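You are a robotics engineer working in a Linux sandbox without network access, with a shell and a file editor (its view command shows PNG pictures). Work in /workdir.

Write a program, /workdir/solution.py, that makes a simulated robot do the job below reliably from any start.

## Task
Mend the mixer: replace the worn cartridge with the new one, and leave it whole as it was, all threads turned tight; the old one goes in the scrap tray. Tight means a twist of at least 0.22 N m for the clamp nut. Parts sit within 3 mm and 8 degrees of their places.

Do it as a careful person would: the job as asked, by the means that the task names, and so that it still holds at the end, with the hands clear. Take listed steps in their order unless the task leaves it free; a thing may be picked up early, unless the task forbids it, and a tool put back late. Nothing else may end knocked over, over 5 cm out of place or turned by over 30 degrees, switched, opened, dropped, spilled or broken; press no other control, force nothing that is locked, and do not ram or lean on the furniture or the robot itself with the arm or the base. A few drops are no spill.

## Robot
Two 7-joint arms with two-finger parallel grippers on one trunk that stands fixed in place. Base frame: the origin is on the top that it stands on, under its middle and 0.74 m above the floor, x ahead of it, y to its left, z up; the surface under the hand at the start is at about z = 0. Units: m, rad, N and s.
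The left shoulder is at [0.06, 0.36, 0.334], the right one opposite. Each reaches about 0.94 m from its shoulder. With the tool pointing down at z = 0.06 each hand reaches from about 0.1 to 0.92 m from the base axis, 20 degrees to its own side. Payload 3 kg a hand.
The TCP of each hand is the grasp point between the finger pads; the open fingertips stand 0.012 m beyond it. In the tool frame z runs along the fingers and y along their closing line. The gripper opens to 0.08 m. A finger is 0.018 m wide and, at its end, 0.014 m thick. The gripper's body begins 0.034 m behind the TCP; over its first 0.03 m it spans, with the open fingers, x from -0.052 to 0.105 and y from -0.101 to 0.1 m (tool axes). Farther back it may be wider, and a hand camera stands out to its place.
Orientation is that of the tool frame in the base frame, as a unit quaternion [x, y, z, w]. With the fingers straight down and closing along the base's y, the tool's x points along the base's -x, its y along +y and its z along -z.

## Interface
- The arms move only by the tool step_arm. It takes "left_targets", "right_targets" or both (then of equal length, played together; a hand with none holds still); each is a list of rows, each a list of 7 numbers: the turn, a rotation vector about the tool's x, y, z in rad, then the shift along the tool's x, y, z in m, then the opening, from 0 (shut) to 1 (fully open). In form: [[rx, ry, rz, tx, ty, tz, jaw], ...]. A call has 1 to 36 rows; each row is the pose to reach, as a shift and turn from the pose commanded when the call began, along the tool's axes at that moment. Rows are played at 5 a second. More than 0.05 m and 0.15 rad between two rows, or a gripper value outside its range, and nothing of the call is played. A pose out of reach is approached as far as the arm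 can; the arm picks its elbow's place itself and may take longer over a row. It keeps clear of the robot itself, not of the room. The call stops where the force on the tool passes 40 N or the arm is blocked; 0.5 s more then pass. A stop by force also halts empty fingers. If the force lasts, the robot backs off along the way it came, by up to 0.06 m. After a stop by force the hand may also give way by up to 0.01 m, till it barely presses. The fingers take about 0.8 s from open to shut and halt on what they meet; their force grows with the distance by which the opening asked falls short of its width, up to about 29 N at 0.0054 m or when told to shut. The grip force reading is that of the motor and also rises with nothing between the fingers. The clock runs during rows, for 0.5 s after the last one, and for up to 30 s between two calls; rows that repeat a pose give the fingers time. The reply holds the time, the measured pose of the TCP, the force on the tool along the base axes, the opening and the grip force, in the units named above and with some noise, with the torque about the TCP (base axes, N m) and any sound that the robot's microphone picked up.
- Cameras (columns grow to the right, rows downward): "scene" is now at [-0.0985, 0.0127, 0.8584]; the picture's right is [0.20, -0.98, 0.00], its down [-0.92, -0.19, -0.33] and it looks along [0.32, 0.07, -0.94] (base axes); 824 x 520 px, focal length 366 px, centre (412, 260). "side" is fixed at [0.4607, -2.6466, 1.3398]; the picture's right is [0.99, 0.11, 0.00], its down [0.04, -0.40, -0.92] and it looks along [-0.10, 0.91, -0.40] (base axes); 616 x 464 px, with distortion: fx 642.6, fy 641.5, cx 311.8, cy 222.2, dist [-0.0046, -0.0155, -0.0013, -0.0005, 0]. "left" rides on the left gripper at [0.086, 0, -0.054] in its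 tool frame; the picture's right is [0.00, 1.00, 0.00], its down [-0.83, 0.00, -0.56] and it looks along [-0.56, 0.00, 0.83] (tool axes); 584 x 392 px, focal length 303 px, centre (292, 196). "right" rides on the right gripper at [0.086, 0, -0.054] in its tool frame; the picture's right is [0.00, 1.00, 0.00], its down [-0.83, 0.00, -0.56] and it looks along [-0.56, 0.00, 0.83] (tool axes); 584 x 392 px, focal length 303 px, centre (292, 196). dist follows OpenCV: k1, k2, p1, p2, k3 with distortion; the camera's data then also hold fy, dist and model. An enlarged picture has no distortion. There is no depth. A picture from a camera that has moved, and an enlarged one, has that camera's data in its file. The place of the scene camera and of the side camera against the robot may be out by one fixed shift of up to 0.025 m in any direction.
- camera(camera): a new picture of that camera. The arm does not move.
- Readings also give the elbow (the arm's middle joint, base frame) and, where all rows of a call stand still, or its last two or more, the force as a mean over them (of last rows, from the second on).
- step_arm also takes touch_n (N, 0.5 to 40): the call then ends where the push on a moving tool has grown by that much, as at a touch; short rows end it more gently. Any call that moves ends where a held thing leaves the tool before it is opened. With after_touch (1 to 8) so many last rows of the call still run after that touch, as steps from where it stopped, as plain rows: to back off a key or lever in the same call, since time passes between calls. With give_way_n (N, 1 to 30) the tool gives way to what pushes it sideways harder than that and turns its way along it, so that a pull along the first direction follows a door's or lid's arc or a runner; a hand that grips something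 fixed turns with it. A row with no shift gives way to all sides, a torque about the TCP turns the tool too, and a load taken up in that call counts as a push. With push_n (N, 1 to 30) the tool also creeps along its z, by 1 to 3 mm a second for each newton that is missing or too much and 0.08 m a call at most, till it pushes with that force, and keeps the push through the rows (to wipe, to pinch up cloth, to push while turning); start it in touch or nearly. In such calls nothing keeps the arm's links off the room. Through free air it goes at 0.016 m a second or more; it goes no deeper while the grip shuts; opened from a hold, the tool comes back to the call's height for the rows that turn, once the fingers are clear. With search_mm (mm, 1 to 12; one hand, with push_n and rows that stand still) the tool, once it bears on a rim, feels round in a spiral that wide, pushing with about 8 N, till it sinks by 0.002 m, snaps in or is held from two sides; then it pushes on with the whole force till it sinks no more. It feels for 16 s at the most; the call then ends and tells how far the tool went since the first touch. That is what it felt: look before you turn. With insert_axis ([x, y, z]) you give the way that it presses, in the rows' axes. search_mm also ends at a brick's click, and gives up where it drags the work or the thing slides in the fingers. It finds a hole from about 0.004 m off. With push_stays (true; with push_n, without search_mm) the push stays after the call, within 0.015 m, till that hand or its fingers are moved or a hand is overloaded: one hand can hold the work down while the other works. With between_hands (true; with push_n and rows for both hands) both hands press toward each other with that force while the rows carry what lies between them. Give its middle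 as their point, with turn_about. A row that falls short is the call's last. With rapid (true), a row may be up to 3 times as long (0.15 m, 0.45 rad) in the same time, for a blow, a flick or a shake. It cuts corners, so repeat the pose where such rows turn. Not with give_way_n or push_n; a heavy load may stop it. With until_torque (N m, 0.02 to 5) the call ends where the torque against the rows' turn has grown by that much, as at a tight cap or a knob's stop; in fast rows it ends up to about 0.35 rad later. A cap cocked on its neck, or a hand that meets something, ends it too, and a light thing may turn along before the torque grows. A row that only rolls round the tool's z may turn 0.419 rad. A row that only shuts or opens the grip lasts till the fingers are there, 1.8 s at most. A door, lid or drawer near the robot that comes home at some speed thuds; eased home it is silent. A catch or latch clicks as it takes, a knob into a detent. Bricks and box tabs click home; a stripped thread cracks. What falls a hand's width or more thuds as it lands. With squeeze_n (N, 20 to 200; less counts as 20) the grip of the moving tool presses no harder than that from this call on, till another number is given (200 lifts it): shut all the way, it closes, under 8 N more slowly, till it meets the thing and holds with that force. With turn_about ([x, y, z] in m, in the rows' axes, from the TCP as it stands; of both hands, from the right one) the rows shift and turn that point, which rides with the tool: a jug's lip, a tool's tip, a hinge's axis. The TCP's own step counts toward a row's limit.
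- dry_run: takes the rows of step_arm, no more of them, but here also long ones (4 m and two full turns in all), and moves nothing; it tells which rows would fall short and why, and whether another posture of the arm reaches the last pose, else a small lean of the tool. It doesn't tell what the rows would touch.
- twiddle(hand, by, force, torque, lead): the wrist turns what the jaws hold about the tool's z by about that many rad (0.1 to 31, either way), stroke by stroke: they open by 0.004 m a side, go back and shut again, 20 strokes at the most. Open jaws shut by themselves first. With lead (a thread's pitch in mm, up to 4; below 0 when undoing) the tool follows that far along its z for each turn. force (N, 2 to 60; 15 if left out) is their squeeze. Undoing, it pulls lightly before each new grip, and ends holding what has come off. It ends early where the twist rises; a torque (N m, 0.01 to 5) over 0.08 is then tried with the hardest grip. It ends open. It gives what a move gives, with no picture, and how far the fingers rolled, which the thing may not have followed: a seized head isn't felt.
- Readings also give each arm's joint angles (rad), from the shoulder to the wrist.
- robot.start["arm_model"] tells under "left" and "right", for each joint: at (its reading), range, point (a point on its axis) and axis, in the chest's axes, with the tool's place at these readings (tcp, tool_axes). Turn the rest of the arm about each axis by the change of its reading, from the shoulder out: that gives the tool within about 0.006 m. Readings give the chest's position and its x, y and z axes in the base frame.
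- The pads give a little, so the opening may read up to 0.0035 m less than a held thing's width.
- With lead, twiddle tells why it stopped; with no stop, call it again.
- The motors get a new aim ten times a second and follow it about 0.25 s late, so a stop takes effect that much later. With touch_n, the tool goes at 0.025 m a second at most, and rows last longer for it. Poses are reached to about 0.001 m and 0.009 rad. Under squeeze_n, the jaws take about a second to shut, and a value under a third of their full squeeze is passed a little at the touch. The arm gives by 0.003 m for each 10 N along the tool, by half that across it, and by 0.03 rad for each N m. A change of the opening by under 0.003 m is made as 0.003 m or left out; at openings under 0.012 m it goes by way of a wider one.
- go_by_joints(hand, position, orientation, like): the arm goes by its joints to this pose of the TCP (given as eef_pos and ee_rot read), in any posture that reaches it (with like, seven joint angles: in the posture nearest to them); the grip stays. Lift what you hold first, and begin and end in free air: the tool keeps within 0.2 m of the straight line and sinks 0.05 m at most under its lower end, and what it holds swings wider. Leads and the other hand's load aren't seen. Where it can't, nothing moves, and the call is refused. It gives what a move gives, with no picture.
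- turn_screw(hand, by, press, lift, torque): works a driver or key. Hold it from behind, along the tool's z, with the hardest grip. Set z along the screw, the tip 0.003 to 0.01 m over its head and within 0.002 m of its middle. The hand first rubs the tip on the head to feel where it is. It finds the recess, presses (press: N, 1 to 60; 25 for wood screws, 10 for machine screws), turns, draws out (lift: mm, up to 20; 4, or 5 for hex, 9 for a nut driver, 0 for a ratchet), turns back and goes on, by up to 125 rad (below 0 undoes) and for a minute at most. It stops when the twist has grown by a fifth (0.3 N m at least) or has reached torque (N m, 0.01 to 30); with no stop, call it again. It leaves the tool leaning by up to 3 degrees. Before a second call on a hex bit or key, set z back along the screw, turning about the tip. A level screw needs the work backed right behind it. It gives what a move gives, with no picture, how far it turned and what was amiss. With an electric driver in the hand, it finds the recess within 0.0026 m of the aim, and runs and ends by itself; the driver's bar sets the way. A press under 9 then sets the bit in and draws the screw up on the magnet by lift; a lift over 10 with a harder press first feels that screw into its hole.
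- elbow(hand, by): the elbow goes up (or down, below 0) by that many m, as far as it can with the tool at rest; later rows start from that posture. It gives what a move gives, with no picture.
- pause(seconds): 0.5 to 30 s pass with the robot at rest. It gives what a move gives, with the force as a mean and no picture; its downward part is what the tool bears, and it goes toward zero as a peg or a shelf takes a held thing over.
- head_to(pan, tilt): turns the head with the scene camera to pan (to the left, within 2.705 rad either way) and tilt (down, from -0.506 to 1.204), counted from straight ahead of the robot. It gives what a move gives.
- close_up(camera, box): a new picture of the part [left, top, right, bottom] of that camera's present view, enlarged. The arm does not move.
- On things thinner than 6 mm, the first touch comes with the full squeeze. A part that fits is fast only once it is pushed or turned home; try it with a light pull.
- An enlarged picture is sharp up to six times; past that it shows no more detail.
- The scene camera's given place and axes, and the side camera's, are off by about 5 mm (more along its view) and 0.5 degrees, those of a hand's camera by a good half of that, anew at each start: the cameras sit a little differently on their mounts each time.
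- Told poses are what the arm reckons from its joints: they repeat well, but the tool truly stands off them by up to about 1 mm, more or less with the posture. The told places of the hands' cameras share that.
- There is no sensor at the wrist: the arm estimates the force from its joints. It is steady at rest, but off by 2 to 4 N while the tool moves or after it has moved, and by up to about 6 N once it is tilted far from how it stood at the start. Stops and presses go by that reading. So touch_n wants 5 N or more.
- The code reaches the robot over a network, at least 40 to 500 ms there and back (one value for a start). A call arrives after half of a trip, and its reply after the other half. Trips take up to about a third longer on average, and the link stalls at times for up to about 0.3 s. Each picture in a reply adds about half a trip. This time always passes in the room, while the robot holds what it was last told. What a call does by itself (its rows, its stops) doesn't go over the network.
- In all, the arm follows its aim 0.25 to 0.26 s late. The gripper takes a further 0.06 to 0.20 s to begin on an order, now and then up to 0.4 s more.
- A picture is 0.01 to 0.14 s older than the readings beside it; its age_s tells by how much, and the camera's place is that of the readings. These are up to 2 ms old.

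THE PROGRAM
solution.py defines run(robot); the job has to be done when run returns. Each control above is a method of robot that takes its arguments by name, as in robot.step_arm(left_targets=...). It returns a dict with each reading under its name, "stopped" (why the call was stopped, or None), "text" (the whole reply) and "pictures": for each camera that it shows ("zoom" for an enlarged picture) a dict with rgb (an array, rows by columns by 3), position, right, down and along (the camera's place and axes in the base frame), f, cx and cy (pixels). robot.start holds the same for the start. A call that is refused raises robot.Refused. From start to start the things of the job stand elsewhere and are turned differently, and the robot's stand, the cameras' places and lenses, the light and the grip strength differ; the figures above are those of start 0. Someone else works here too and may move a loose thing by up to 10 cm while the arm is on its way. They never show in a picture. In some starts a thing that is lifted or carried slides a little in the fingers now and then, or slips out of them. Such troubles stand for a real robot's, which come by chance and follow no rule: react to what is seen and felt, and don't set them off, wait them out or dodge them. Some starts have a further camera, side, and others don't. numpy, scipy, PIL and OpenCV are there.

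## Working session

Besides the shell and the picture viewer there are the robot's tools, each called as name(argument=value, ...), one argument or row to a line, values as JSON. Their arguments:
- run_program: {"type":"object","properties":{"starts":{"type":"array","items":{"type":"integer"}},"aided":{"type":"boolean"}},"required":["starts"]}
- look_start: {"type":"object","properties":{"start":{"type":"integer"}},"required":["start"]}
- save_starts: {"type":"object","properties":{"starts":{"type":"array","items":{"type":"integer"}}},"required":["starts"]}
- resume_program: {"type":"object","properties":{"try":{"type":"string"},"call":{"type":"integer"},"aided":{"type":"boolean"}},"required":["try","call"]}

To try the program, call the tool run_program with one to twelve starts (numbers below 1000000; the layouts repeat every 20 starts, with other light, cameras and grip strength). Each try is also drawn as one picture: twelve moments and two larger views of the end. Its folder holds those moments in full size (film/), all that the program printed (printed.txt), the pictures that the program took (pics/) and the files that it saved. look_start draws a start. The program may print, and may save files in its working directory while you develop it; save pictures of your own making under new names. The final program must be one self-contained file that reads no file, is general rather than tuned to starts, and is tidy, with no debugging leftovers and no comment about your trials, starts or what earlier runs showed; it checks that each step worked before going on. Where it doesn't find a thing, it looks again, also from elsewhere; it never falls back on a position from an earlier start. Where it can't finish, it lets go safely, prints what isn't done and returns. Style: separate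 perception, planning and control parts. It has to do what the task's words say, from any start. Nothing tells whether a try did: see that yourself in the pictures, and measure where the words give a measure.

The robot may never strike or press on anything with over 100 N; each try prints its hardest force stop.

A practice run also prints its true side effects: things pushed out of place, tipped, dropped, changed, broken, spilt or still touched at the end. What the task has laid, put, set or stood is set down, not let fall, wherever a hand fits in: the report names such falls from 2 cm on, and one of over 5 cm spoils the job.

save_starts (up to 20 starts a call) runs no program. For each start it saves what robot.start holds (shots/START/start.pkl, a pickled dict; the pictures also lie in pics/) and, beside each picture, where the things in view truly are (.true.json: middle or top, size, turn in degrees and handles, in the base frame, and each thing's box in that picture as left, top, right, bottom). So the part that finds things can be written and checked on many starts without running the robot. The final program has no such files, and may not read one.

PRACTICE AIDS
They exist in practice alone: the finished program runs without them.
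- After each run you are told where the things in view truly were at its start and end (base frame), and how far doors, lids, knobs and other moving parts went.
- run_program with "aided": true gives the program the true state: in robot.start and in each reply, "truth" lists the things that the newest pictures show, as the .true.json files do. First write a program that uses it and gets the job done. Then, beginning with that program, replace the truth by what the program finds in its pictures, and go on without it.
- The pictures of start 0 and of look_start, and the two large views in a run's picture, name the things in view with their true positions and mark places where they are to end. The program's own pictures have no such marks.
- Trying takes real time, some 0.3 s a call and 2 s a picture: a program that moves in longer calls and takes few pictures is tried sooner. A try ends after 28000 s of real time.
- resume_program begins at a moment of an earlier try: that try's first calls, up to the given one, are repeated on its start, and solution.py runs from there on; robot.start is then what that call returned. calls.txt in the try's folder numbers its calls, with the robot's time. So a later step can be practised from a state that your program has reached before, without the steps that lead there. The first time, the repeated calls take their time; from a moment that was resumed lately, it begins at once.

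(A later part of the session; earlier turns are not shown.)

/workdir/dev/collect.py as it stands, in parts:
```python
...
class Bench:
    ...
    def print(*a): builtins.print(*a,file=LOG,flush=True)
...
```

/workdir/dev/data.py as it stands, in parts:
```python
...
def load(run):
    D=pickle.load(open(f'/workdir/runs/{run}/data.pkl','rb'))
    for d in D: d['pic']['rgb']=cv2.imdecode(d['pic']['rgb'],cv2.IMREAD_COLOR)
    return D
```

```bash
cd /workdir; cat > dev/kin.py <<'P'
import pickle,numpy as np
from scipy.spatial.transform import Rotation as R
M=pickle.load(open('/workdir/shots/0/start.pkl','rb'))['arm_model']
def fk(side,q):
    m=M[side]; P=np.array(m['point']+[m['tcp']]); A=np.array(m['axis']); T=np.array(m['tool_axes']).T
    for i in range(7):
        r=R.from_rotvec(A[i]*(q[i]-m['at'][i])).as_matrix(); P[i+1:]=(P[i+1:]-P[i])@r.T+P[i]; A[i+1:]=A[i+1:]@r.T; T=r@T
    J=np.vstack([np.cross(A,P[7]-P[:7]).T,.3*A.T]); return P+[0,0,.334],J,T
if __name__=='__main__':
  np.set_printoptions(suppress=True,precision=3,linewidth=170)
  for tag,q in [('stop7',(0.148,.04,1.072,2.786,-.115,.339,0)),('stop7',(.024,.035,1.199,2.787,-.098,.34,0)),('ok7',(.49,.007,.75,2.793,-.01,.34,0)),('stop8',(-.264,.253,1.19,2.635,-.548,.464,0)),('stop19',(-.024,.171,.976,2.644,-.384,.422,0)),('ok wound',(-.43,.45,1.33,2.59,-.84,.61,0)),('ok tight',(.77,.11,.23,2.65,-.09,.38,0)),('ok l1',(-0.005,0.705,1.241,2.4,-1.054,0.792,0)),('start',M['right']['at'])]:
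    P,J,T=fk('right',q); U,S,V=np.linalg.svd(J); print(tag,P[7],'elbow',P[3],S[-2:],U[:,-1])
P
python3 dev/kin.py; grep -h twiddle runs/022_start{1,2,10,11,15,17,18}/log.txt | sed 's/  */ /g' | cut -c1-220
```

```text
stop7 [0.182 0.001 0.106] elbow [ 0.101 -0.281  0.648] [0.155 0.029] [-0.099 -0.449  0.8    0.168  0.344  0.055]
stop7 [0.182 0.001 0.108] elbow [ 0.099 -0.282  0.649] [0.155 0.022] [-0.119 -0.474  0.821  0.16   0.245  0.041]
ok7 [ 0.182 -0.     0.109] elbow [ 0.089 -0.281  0.65 ] [0.154 0.049] [-0.056 -0.401  0.647  0.268  0.579  0.102]
stop8 [0.281 0.    0.115] elbow [ 0.185 -0.314  0.632] [0.141 0.053] [ 0.15   0.467 -0.821 -0.129 -0.254 -0.062]
stop19 [ 0.283 -0.     0.113] elbow [ 0.161 -0.294  0.638] [0.15  0.053] [-0.127 -0.413  0.771  0.187  0.42   0.09 ]
ok wound [0.282 0.002 0.119] elbow [ 0.234 -0.352  0.61 ] [0.132 0.083] [ 0.113  0.523 -0.818 -0.091 -0.179 -0.066]
ok tight [0.285 0.001 0.108] elbow [ 0.129 -0.267  0.639] [0.156 0.079] [-0.08   0.185 -0.266 -0.427 -0.819 -0.187]
ok l1 [0.182 0.1   0.11 ] elbow [ 0.286 -0.283  0.557] [0.141 0.133] [ 0.234 -0.054  0.623 -0.522  0.467  0.25 ]
start [ 0.522 -0.263  0.378] elbow [ 0.057 -0.352  0.661] [0.198 0.15 ] [-0.479 -0.125 -0.398  0.221 -0.739  0.044]
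 67 191.4 . twiddle fingers rolled: -17.122 [182.3 99.8 110.5] [-0.1, 0.3, 1.3] [0.059, 0.593, 1.175, 2.412, -0.939, 0.71, -3.456]
 68 223.8 . twiddle it has come off its thread and is still held fingers rolled: -6.283 [181.7 100. 117.1] [-0.3, 1.9, -2.2] [0.017, 0.616, 1.223, 2.412, -0.962, 0.744, -3.44]
 80 213.7 . twiddle fingers rolled: -16.755 [281.5 99.9 110.7] [0.1, 0.3, -1.5] [0.049, 0.565, 1.03, 2.306, -0.82, 0.698, -3.374]
 81 245.8 . twiddle it has come off its thread and is still held fingers rolled: -6.283 [281.2 99.1 117.7] [-0.8, 1.5, -2.3] [-0.003, 0.585, 1.087, 2.306, -0.841, 0.733, -3.363]
 213 532.6 . twiddle fingers rolled: 17.279 [281.8 99.4 105.9] [-0.1, 1.5, 1.1] [0.951, 0.297, 0.161, 2.354, -0.098, 0.508, 1.735]
 214 556.7 . twiddle the twist at the wrist rose to the torque asked for fingers rolled: 1.222 [282.7 100.8 105.3] [-0.5, -0.7, 0.0] [0.7, 0.323, 0.396, 2.347, -0.248, 0.517, 0.4]
 67 187.6 . twiddle fingers rolled: -16.581 [281.6 150.4 111.4] [-0.6, -0.6, -1.7] [0.131, 0.714, 1.033, 2.143, -0.89, 0.796, -3.337]
 68 206.3 . twiddle it has come off its thread and is still held fingers rolled: -3.142 [282. 149.8 116.9] [1.8, 0.2, -2.9] [0.11, 0.714, 1.056, 2.147, -0.894, 0.806, -3.339]
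 208 499.3 . twiddle fingers rolled: 8.412 [281.8 150.2 108.6] [1.0, -1.1, -1.3] [2.093, 0.628, -0.923, 2.155, 0.775, 0.726, 2.07]
 209 561.4 . twiddle the twist at the wrist rose to the torque asked for fingers rolled: 10.036 [281.7 150. 106.7] [1.0, 0.5, -1.0] [0.951, 0.389, 0.202, 2.208, -0.15, 0.543, -0.548]
 67 188.2 . twiddle fingers rolled: -16.755 [282.2 99.6 110.7] [-1.9, -0.8, -1.7] [-0.052, 0.681, 1.134, 2.29, -0.955, 0.784, -3.306]
 68 206.8 . twiddle it has come off its thread and is still held fingers rolled: -3.142 [281.6 100.1 116.3] [0.4, -2.1, -2.2] [-0.059, 0.667, 1.148, 2.293, -0.939, 0.785, -3.309]
 207 499.6 . twiddle fingers rolled: 17.977 [282.8 99.4 107. ] [-1.2, -0.9, -0.5] [1.744, 0.354, -0.59, 2.344, 0.394, 0.541, 2.072]
 208 523.9 . twiddle the twist at the wrist rose to the torque asked for fingers rolled: 0.716 [281.4 100. 106.9] [-1.8, -2.1, -0.1] [1.014, 0.29, 0.101, 2.361, -0.063, 0.492, -1.009]
 97 242.1 . twiddle fingers rolled: -16.93 [232.1 149.8 111.2] [-0.4, 1.2, 1.8] [0.136, 0.744, 1.11, 2.19, -0.969, 0.845, -3.355]
 98 260.5 . twiddle it has come off its thread and is still held fingers rolled: -3.142 [231.4 150.2 116.3] [0.1, -0.3, -0.2] [0.127, 0.733, 1.122, 2.194, -0.956, 0.845, -3.358]
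 401 895.9 . twiddle fingers rolled: 12.933 [231.8 150.1 107.5] [-1.0, -1.2, 1.8] [-0.81, -0.717, 2.066, 2.197, 0.937, 0.801, -0.244]
 402 938.3 . twiddle the twist at the wrist rose to the torque asked for fingers rolled: 5.096 [232.2 149.7 105.7] [-0.3, 1.2, 0.0] [-1.049, -0.52, 2.321, 2.231, 0.668, 0.646, -1.566]
 68 185.3 . twiddle fingers rolled: -16.581 [282.2 149.4 111.1] [-1.7, -0.1, -0.8] [0.15, 0.702, 1.021, 2.138, -0.883, 0.81, -3.327]
 69 202.9 . twiddle it has come off its thread and is still held fingers rolled: -3.142 [282. 150.8 116.7] [-1.8, -1.4, -1.1] [0.136, 0.702, 1.04, 2.136, -0.885, 0.822, -3.325]
 264 578.9 . twiddle fingers rolled: 18.5 [282.1 150. 105.7] [-1.3, 0.2, 0.3] [1.471, 0.407, -0.3, 2.192, 0.208, 0.574, 2.07]
 265 600.4 . twiddle the twist at the wrist rose to the torque asked for fingers rolled: 0.192 [282.1 149.8 105.9] [-0.8, -1.0, -0.1] [0.883, 0.403, 0.269, 2.19, -0.204, 0.578, -0.593]
 67 183.1 . twiddle fingers rolled: -16.755 [281.6 99.9 110.7] [-0.5, -1.2, -1.9] [0.002, 0.621, 1.082, 2.292, -0.871, 0.75, -3.362]
 68 201.5 . twiddle it has come off its thread and is still held fingers rolled: -3.142 [281.6 99.9 116.3] [1.5, -0.7, -3.1] [-0.021, 0.623, 1.11, 2.293, -0.871, 0.766, -3.362]
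 220 520.5 . twiddle fingers rolled: 16.93 [281.6 100.6 107.3] [1.1, 0.8, -2.3] [0.901, 0.291, 0.208, 2.367, -0.115, 0.482, 1.737]
 221 546.4 . twiddle the twist at the wrist rose to the torque asked for fingers rolled: 1.658 [281.3 100.6 106.4] [-1.2, -1.0, 0.6] [1.016, 0.288, 0.099, 2.37, -0.052, 0.469, -0.607]
```

```bash
cd /workdir && ls src dev runs && wc -l src/*.py && cat build.sh lg
```

```text
dev:
aided1.py
cal.pkl
cal2.pkl
cal3.pkl
col1.py
col2.py
collect.py
core.py
data.py
dims.py
draw.py
e1.py
ed.py
kin.py
lib0.py
lib1.py
meas0.py
meas1.py
meas2.py
meas3.py
mont.py
p_roll.py
probe.py
t_erect.py
t_key.py
t_part.py
t_plan.py
t_scene.py
trace.py
worlds.py

runs:
002_start0
003_start0
004_start0
005_start0
006_start0
007_start0
008_start0
009_start0
010_start0
011_start0
012_start0
013_start0
014_start0
015_start0
015_start1
015_start2
015_start3
016_start3
016_start4
016_start5
017_start3
018_start3
019_start3
020_start3
021_start0
021_start1
021_start16
022_start1
022_start10
022_start11
022_start13
022_start15
022_start17
022_start18
022_start19
022_start2
022_start7
022_start8
022_start9
023_start7
023_start8

src:
10_head.py
20_geometry.py
25_things.py
30_view.py
35_search.py
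38_find.py
39_eyes.py
40_reach.py
45_plan.py
50_control.py
60_hands.py
70_job.py
   30 src/10_head.py
  217 src/20_geometry.py
  161 src/25_things.py
  184 src/30_view.py
  125 src/35_search.py
  120 src/38_find.py
  121 src/39_eyes.py
  195 src/40_reach.py
  214 src/45_plan.py
  126 src/50_control.py
  351 src/60_hands.py
  254 src/70_job.py
 2098 total
#!/bin/bash
cd /workdir
python3 - "$@" <<'P'
import sys,glob
fs=sorted(glob.glob('src/*.py'))+sys.argv[1:]
open('solution.py','w').write('\n\n\n'.join(open(f).read().strip('\n') for f in fs)+'\n')
P
python3 -c "import ast;ast.parse(open('solution.py').read())" && wc -l solution.py
#!/bin/bash
# lg RUNGLOB [pattern] : filtered log
for d in /workdir/runs/$1; do echo "## $(basename $d)"; if [ -n "$2" ]; then grep -E "$2" $d/log.txt; else cat $d/log.txt; fi | sed 's/  */ /g' | cut -c1-${W:-190} | awk '{k=($4=="dry_run"); if(k&&p){c++}else{if(c)print "   (+"c" dry)"; c=0; print}; p=k}'; done
```

```bash
cd /workdir && cat src/10_head.py src/20_geometry.py src/25_things.py
```

```text
"""Replace the worn cartridge of a basin mixer with the new one.

The mixer is taken apart from the top (lever, cover sleeve, clamp nut, pressure
ring), the worn cartridge goes into the scrap tray, and the mixer is built up
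again round the new cartridge in the order of its leaflet.

Lengths are in metres and angles in radians, in the robot's base frame.
"""
import heapq
from contextlib import suppress
from dataclasses import dataclass, field, replace
from functools import cached_property, lru_cache, partial

import cv2
import numpy as np
from scipy import ndimage
from scipy.spatial import ConvexHull
from scipy.spatial.transform import Rotation


class Trouble(Exception):
    """A step did not work."""


class Stopped(Trouble):
    """An arm met something, or fell short of where it was to go."""


class Slipped(Trouble):
    """The part has left the fingers."""
# =============================================================================
# Geometry: poses and the shapes of the things
# =============================================================================

UP = np.array([0.0, 0.0, 1.0])


def wrap(angle):
    return (angle + np.pi) % (2 * np.pi) - np.pi


def unit(angle):
    """Level unit vectors with these bearings."""
    return np.stack([np.cos(angle), np.sin(angle), np.zeros_like(angle)], -1)


def bearing(vector):
    return float(np.arctan2(vector[1], vector[0]))


def turn(vector):
    return Rotation.from_rotvec(vector).as_matrix()


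def turn_between(axes, other):
    """The rotation vector that takes the one set of axes to the other."""
    return Rotation.from_matrix(other @ axes.T).as_rotvec()


@dataclass(frozen=True)
class Pose:
    origin: np.ndarray
    axes: np.ndarray

    @staticmethod
    def level(origin, heading=0.0):
        return Pose(np.array(origin, float), turn(heading * UP))

    @property
    def heading(self):
        return bearing(self.axes[:, 0])

    @property
    def tilt(self):
        return float(np.arccos(np.clip(self.axes[2, 2], -1, 1)))

    def __matmul__(self, other):
        return Pose(self.outer(other.origin), self.axes @ other.axes)

    def inverse(self):
        return Pose(-self.origin @ self.axes, self.axes.T)

    def outer(self, points):
        return self.origin + np.asarray(points) @ self.axes.T

    def inner(self, points):
        return (np.asarray(points) - self.origin) @ self.axes

    def shifted(self, offset):
        return Pose(self.origin + offset, self.axes)

    def turned(self, vector, about=None):
        about = self.origin if about is None else about
        rotation = turn(vector)
        return Pose(about + rotation @ (self.origin - about), rotation @ self.axes)


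def crossing(starts, rays, low, high):
    """Where rays enter and leave a box, as shares of their length."""
    rays = np.where(np.abs(rays) < 1e-9, 1e-9, rays)
    first, second = (low - starts) / rays, (high - starts) / rays
    return (np.maximum(np.minimum(first, second).max(-1), 0.0),
            np.minimum(np.maximum(first, second).min(-1), 1.0))


def outside(beyond):
    """The signed distance to a box or a post, from how far points lie beyond each of its faces."""
    return np.linalg.norm(np.maximum(beyond, 0), axis=-1) + np.minimum(beyond.max(-1), 0)


def spread(low, high, spacing):
    """Evenly spaced values in the middles of the pieces between low and high."""
    count = max(1, int(np.linalg.norm(np.subtract(high, low)) / spacing))
    return low + np.multiply.outer((np.arange(count) + 0.5) / count, np.subtract(high, low))


def lattice(*axes):
    return np.stack(np.meshgrid(*axes, indexing="ij"), -1).reshape(-1, len(axes)).astype(float)


class Block:
    """A box, leaning about y if asked."""

    def __init__(self, low, high, lean=0.0):
        low, high = np.array(low, float), np.array(high, float)
        self.pose, self.half = Pose((low + high) / 2, turn([0, lean, 0])), (high - low) / 2

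    def edges(self, spacing):
        """Points on the edges and the edges' directions, one pair of arrays for each axis."""
        for along in np.flatnonzero(self.half > 0):
            points = lattice(*[spread(-half, half, spacing) if axis == along
                               else np.unique([-half, half])
                               for axis, half in enumerate(self.half)])
            yield self.pose.outer(points), np.tile(self.pose.axes[:, along], (len(points), 1))

    def faces(self, spacing):
        """Points on the faces and the faces' normals."""
        for across in range(3):
            for sign in (1, -1):
                points = lattice(*[[sign * half] if axis == across else spread(-half, half, spacing)
                                   for axis, half in enumerate(self.half)])
                yield (self.pose.outer(points),
                       np.tile(sign * self.pose.axes[:, across], (len(points), 1)))

    def hides(self, points, eye):
        local, core = self.pose.inner(points), np.maximum(self.half - 0.0002, 0)
        enter, leave = crossing(local, self.pose.inner(eye) - local, -core, core)
        return enter < leave

    def distance(self, points):
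        return outside(np.abs(self.pose.inner(points)) - self.half)


def stacked(pairs):
    return [np.vstack(column) for column in zip(*pairs)]


class Shape:
    """A body of revolution round z, with blocks on it and round marks on its level faces.

    profile: (radius, height) corners, anticlockwise. marks: (x, y, z, radius).
    tints: (height, colour) pairs, lowest first: the colour up to that height.
    """
    GRAIN = 0.0002

    def __init__(self, profile=(), blocks=(), marks=(), tints=((1.0, "chrome"),), spacing=0.002):
        self.profile = np.array(profile, float).reshape(-1, 2)
        self.sides = list(zip(self.profile, np.roll(self.profile, -1, 0)))
        self.blocks, self.tints, self.spacing = blocks, tints, spacing
        lines = [line for block in blocks for line in block.edges(spacing)]
        for *middle, radius in [(0, 0, z, r) for r, z in self.profile if r > 0] + list(marks):
            angles = spread(0.0, 2 * np.pi, min(spacing / radius, 0.6))
            lines.append((middle + radius * unit(angles), unit(angles + np.pi / 2)))
        self.points, self.tangents = stacked(lines)
        self.low, self.high = self.points.min(0), self.points.max(0)
        self.middle = (self.low + self.high) / 2

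    @cached_property
    def section(self):
        """The profile as a raster, and the (radius, height) of its first cell."""
        corner = np.array([0.0, self.profile[:, 1].min()]) - 2 * self.GRAIN
        cells = np.round((self.profile - corner) / self.GRAIN).astype(np.int32)
        cells[self.profile[:, 0] == 0, 0] = -1
        filled = cv2.fillPoly(np.zeros(cells.max(0)[::-1] + 3, np.uint8), [cells], 1)
        return cv2.erode(filled, np.ones((5, 5), np.uint8)).astype(bool), corner

    @cached_property
    def skin(self):
        """Points on the surface, their normals and their colours."""
        spacing = 2 * self.spacing
        faces = [face for block in self.blocks for face in block.faces(spacing)]
        for start, end in self.sides:
            length = np.linalg.norm(end - start)
            if length >= 0.003 and max(start[0], end[0]) > 0:
                inward, up = (end - start) / length
                for radius, height in spread(start, end, spacing):
                    out = unit(spread(0.0, 2 * np.pi, spacing / radius))
                    faces.append((radius * out + height * UP, up * out - inward * UP))
        points, normals = stacked(faces)
        tops, colours = zip(*self.tints)
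        return points, normals, np.array(colours)[np.searchsorted(tops, points[:, 2])]

    def contours(self, eye):
        """The lines along which the round sides turn away from the eye."""
        for (r0, z0), (r1, z1) in self.sides:
            if z1 - z0 < 0.004 or r0 == 0:
                continue
            cosine = (r0 + (r1 - r0) / (z1 - z0) * (eye[2] - z0)) / (np.hypot(*eye[:2]) + 1e-6)
            for sign in (1, -1) if abs(cosine) < 1 else ():
                out = unit(bearing(eye) + sign * np.arccos(cosine))
                start, end = r0 * out + z0 * UP, r1 * out + z1 * UP
                points = spread(start, end, self.spacing)
                yield points, np.tile((end - start) / np.linalg.norm(end - start), (len(points), 1))

    def outline(self, eye):
        """Points on the edges that show from the eye, and the edges' directions there."""
        points, tangents = stacked([(self.points, self.tangents), *self.contours(eye)])
        shown = ~self.hides(points, eye)
        return points[shown], tangents[shown]

    def hides(self, points, eye):
        """Which of these points the shape hides from the eye, all in its own frame."""
        hidden = np.zeros(len(points), bool)
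        for block in self.blocks:
            hidden |= block.hides(points, eye)
        if self.sides:
            (_, foot), (radius, top) = self.profile.min(0), self.profile.max(0)
            enter, leave = crossing(points, eye - points, np.array([-radius, -radius, foot]),
                                    np.array([radius, radius, top]))
            met = np.flatnonzero(enter < leave)
            shares = enter[met, None] + (leave - enter)[met, None] * np.linspace(0, 1, 28) ** 1.5
            steps = points[met, None] + shares[..., None] * (eye - points[met])[:, None]
            section, corner = self.section
            column = np.rint((np.hypot(steps[..., 0], steps[..., 1]) - corner[0]) / self.GRAIN)
            row = np.rint((steps[..., 2] - corner[1]) / self.GRAIN)
            hidden[met] |= section[row.astype(int),
                                   np.minimum(column.astype(int), section.shape[1] - 1)].any(1)
        return hidden

    def distance(self, points):
        """How far the points are from the shape, with its hollows taken as filled."""
        gaps = [block.distance(points) for block in self.blocks]
        radii = np.hypot(points[:, 0], points[:, 1])
        gaps += [outside(np.stack([radii - max(r0, r1),
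                                   np.abs(points[:, 2] - (z0 + z1) / 2) - (z1 - z0) / 2], -1))
                 for (r0, z0), (r1, z1) in self.sides if z1 > z0]
        return np.min(gaps, 0)
@dataclass(frozen=True)
class Part:
    """A part of the mixer. Heights count from its foot; its x points along its handle or tab."""
    title: str
    shape: Shape
    seat: float          # height of its foot in the whole mixer
    entry: float         # height of its foot where it meets what it is fitted over
    grip: float          # where the TCP holds it along its axis
    waists: tuple        # and where from other directions
    width: float         # how wide it is there
    topple: float = 0.7  # the tilt from which it surely drops back on its foot
    keyed: bool = False  # its x must point along the spout

    @property
    def radius(self):
        return self.shape.profile[:, 0].max()

    @property
    def height(self):
        return self.shape.high[2]

    def lowest(self, pose):
        return pose.outer(self.shape.points)[:, 2].min()


def cartridge(body, stem):
    return Shape([(0, 0), (0.0175, 0), (0.0175, 0.0315), (0.012, 0.0315), (0.012, 0.052),
                  (0.0105, 0.054), (0, 0.054)], [STEM, TAB],
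                 tints=((0.032, body), (0.0545, "pale"), (1.0, stem)), spacing=0.0015)


STEM = Block((-0.0045, -0.0045, 0.054), (0.0045, 0.0045, 0.0705))
TAB = Block((0.0165, -0.0026, 0.0265), (0.0207, 0.0026, 0.0315))
HANDLE = Block((0.018, -0.0098, 0.021), (0.0825, 0.0098, 0.0262), lean=-0.133)
PARTS = {
    "lever": Part("lever", Shape(
        [(0, 0), (0.0235, 0), (0.0235, 0.0238), (0.0198, 0.027), (0, 0.027)], [HANDLE],
        [(0.008, side * 0.005, 0.0271, 0.0024) for side in (1, -1)]),
        0.123, 0.140, 0.016, (0.012, 0.006), 0.048, keyed=True),
    "sleeve": Part("cover sleeve", Shape(
        [(0.0254, 0), (0.027, 0), (0.027, 0.03), (0.025, 0.032), (0.014, 0.032), (0.014, 0.029),
         (0.0254, 0.029)]), 0.088, 0.116, 0.018, (0.016, 0.008), 0.054),
    "nut": Part("clamp nut", Shape(
        [(0.0213, 0), (0.0238, 0), (0.0238, 0.0218), (0.013, 0.022), (0.013, 0.019),
         (0.0213, 0.019)], tints=((1.0, "brass"),)), 0.092, 0.111, 0.0145, (0.011, 0.005), 0.048),
    "ring": Part("pressure ring", Shape(
        [(0.0129, 0), (0.0185, 0), (0.0185, 0.01), (0.0129, 0.01)], tints=((1.0, "black"),),
        spacing=0.0015), 0.100, 0.123, 0.0145, (0.005, 0.008), 0.037),
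    "old": Part("worn cartridge", cartridge("brass", "brass"),
                0.068, 0.100, 0.049, (0.046, 0.05), 0.024, topple=0.3),
    "new": Part("new cartridge", cartridge("blue", "grey"),
                0.068, 0.100, 0.049, (0.046, 0.05), 0.024, topple=0.3, keyed=True),
}

STEM_ALONE, TAB_ALONE = (Shape(blocks=[block], spacing=0.0008) for block in (STEM, TAB))
STACK = ("ring", "nut", "sleeve", "lever")   # what sits over the cartridge, lowest first

PLATE_TOP, TRAY_FLOOR, TRAY_RIM = 0.010, 0.004, 0.028
SCREWS = [(x, y, 0.0112, 0.0045) for x in (-0.038, 0.05) for y in (-0.058, 0.058)]
PLATE_FACE = Block((-0.0502, -0.0702, 0.0085), (0.0625, 0.0702, 0.0085))
SPOUT = Block((0.02, -0.0154, 0.0546), (0.0972, 0.0154, 0.0652), lean=-0.149)
PLATE = Shape(blocks=[PLATE_FACE], marks=SCREWS, tints=((1.0, "pale"),), spacing=0.003)
BODY = Shape([(0, 0.01), (0.0267, 0.01), (0.0267, 0.088), (0.0208, 0.088), (0.0208, 0.1),
              (0.0178, 0.1), (0.0178, 0.068), (0, 0.068)], [SPOUT],
             tints=((0.0885, "chrome"), (1.0, "brass")))
WHOLE_MIXER = Shape(
    [(0, 0.01), (0.0267, 0.01), (0.027, 0.118), (0.0235, 0.12), (0.0235, 0.1468), (0.0198, 0.15),
     (0, 0.15)],
    [PLATE_FACE, SPOUT, Block((0.018, -0.0098, 0.144), (0.0825, 0.0098, 0.1492), lean=-0.133)],
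    SCREWS, tints=((0.009, "pale"), (1.0, "chrome")), spacing=0.004)
TRAY = Shape(blocks=[Block((-0.055, -0.05, 0), (0.055, 0.05, TRAY_FLOOR))]
             + [Block((x, -0.05, 0), (x + 0.003, 0.05, TRAY_RIM)) for x in (-0.055, 0.052)]
             + [Block((-0.055, y, 0), (0.055, y + 0.003, TRAY_RIM)) for y in (-0.05, 0.047)],
             tints=((1.0, "red"),), spacing=0.006)
LEAFLET = Shape(blocks=[Block((-0.08, -0.21, 0.1335), (0.22, 0.21, 0.1335), lean=-1.083)],
                tints=((1.0, "pale"),), spacing=0.012)

# What stands in the hands' way, where that is more than what the pictures show of it
PLATE_BULK = Shape(blocks=[Block((-0.051, -0.071, 0), (0.063, 0.071, PLATE_TOP))], spacing=0.05)
LEAFLET_BULK = Shape(blocks=[Block((-0.058, -0.22, 0.089), (0.247, 0.22, 0.15), lean=-1.083),
                             Block((0.14, -0.22, 0), (0.2, 0.22, 0.24)),
                             Block((0, -0.22, 0), (0.2, 0.22, 0.01))], spacing=0.05)
STRANGER = Shape([(0, 0), (0.035, 0), (0.035, 0.072), (0, 0.072)], spacing=0.02)
MAST = Shape([(0, 0), (0.05, 0), (0.05, 0.9), (0, 0.9)], spacing=0.02)
ARM_COLUMN = Shape([(0, 0), (0.095, 0), (0.095, 0.22), (0.13, 0.22), (0.13, 0.45), (0, 0.45)],
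                   spacing=0.02)
SHOULDERS = {"left": np.array([0.06, 0.36, 0.0]), "right": np.array([0.06, -0.36, 0.0])}
TRUNK = [(MAST, Pose.level([0, 0, 0]))] + [(ARM_COLUMN, Pose.level(at)) for at in SHOULDERS.values()]


# The hand, in the tool frame
HAND_CAMERA = np.array([0.086, 0.0, -0.054])
HAND = Shape(blocks=[Block((-0.022, -0.104, -0.06), (0.022, 0.104, -0.034)),
                     Block((-0.032, -0.104, -0.12), (0.032, 0.104, -0.06)),
                     Block((0.02, -0.015, -0.075), (0.106, 0.015, -0.034)),
                     Block((-0.055, -0.03, -0.11), (-0.03, 0.03, -0.045))], spacing=0.013)
WRIST = Shape(blocks=[Block((-0.05, -0.06, -0.27), (0.05, 0.06, -0.12))], spacing=0.03)

# The forearm, from the wrist's hinge: x toward the elbow, y along the hinge
HINGE_BACK, HINGE_OFFSET = 0.207, 0.088
FOREARM = Shape(blocks=[Block((-0.065, -0.14, -0.065), (0.12, 0.14, 0.065)),
                        Block((0.12, -0.11, -0.075), (0.3, 0.11, 0.075))], spacing=0.018)


@lru_cache(maxsize=64)
def fingers(opening):
    """The two fingers in the tool frame."""
    gap, blocks = opening / 2, []
    for inner, outer, half, top, tip in ((0.0, 0.015, 0.0095, -0.012, 0.012),
                                         (0.005, 0.028, 0.011, -0.034, -0.012)):
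        blocks += [Block((-half, gap + inner, top), (half, gap + outer, tip)),
                   Block((-half, -gap - outer, top), (half, -gap - inner, tip))]
    return Shape(blocks=blocks, spacing=0.006)


@dataclass
class World:
    """What is known about the bench."""
    mixer: Pose = None                             # on its axis at bench level, x along the spout
    tray: Pose = None
    leaflet: Pose = None                           # middle of its foot edge, x pointing into it
    fitted: list = field(default_factory=list)     # parts on their seats, lowest first
    loose: dict = field(default_factory=dict)      # the poses of the other parts, where known
    strangers: list = field(default_factory=list)  # places found taken by something not yet named
    bench: np.ndarray = None                       # map of the bench top
    bare: np.ndarray = None                        # map of the distance from what is not bare bench

    @property
    def summit(self):
        """The height of the mixer as it stands."""
        return max([BODY.high[2]] + [PARTS[name].seat + PARTS[name].height for name in self.fitted])

    def seat(self, name):
        return self.mixer.shifted(PARTS[name].seat * UP)

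    def things(self, fixtures, but):
        poses = {**{name: self.seat(name) for name in self.fitted}, **self.loose}
        things = {**{name: (PARTS[name].shape, pose) for name, pose in poses.items()}, **fixtures}
        return [thing for name, thing in things.items() if name not in but and thing[1] is not None]

    def sights(self, *but):
        """The (shape, pose) pairs that show in pictures."""
        fixtures = {"plate": (PLATE, self.mixer), "body": (BODY, self.mixer),
                    "tray": (TRAY, self.tray), "leaflet": (LEAFLET, self.leaflet)}
        return self.things(fixtures, but)

    def obstacles(self, *but):
        """The (shape, pose) pairs that a hand has to keep clear of."""
        fixtures = {"plate": (PLATE_BULK, self.mixer), "body": (BODY, self.mixer),
                    "tray": (TRAY, self.tray), "leaflet": (LEAFLET_BULK, self.leaflet)}
        return (self.things(fixtures, but) + TRUNK
                + [(STRANGER, Pose.level(place)) for place in self.strangers])

    def floor(self, point):
        """The height of what lies under this point."""
        for shape, pose, height in ((PLATE_BULK, self.mixer, PLATE_TOP), (TRAY, self.tray, TRAY_FLOOR)):
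            if pose is not None:
                local = pose.inner(point)[:2]
                if (local > shape.low[:2]).all() and (local < shape.high[:2]).all():
                    return height
        return 0.0
```

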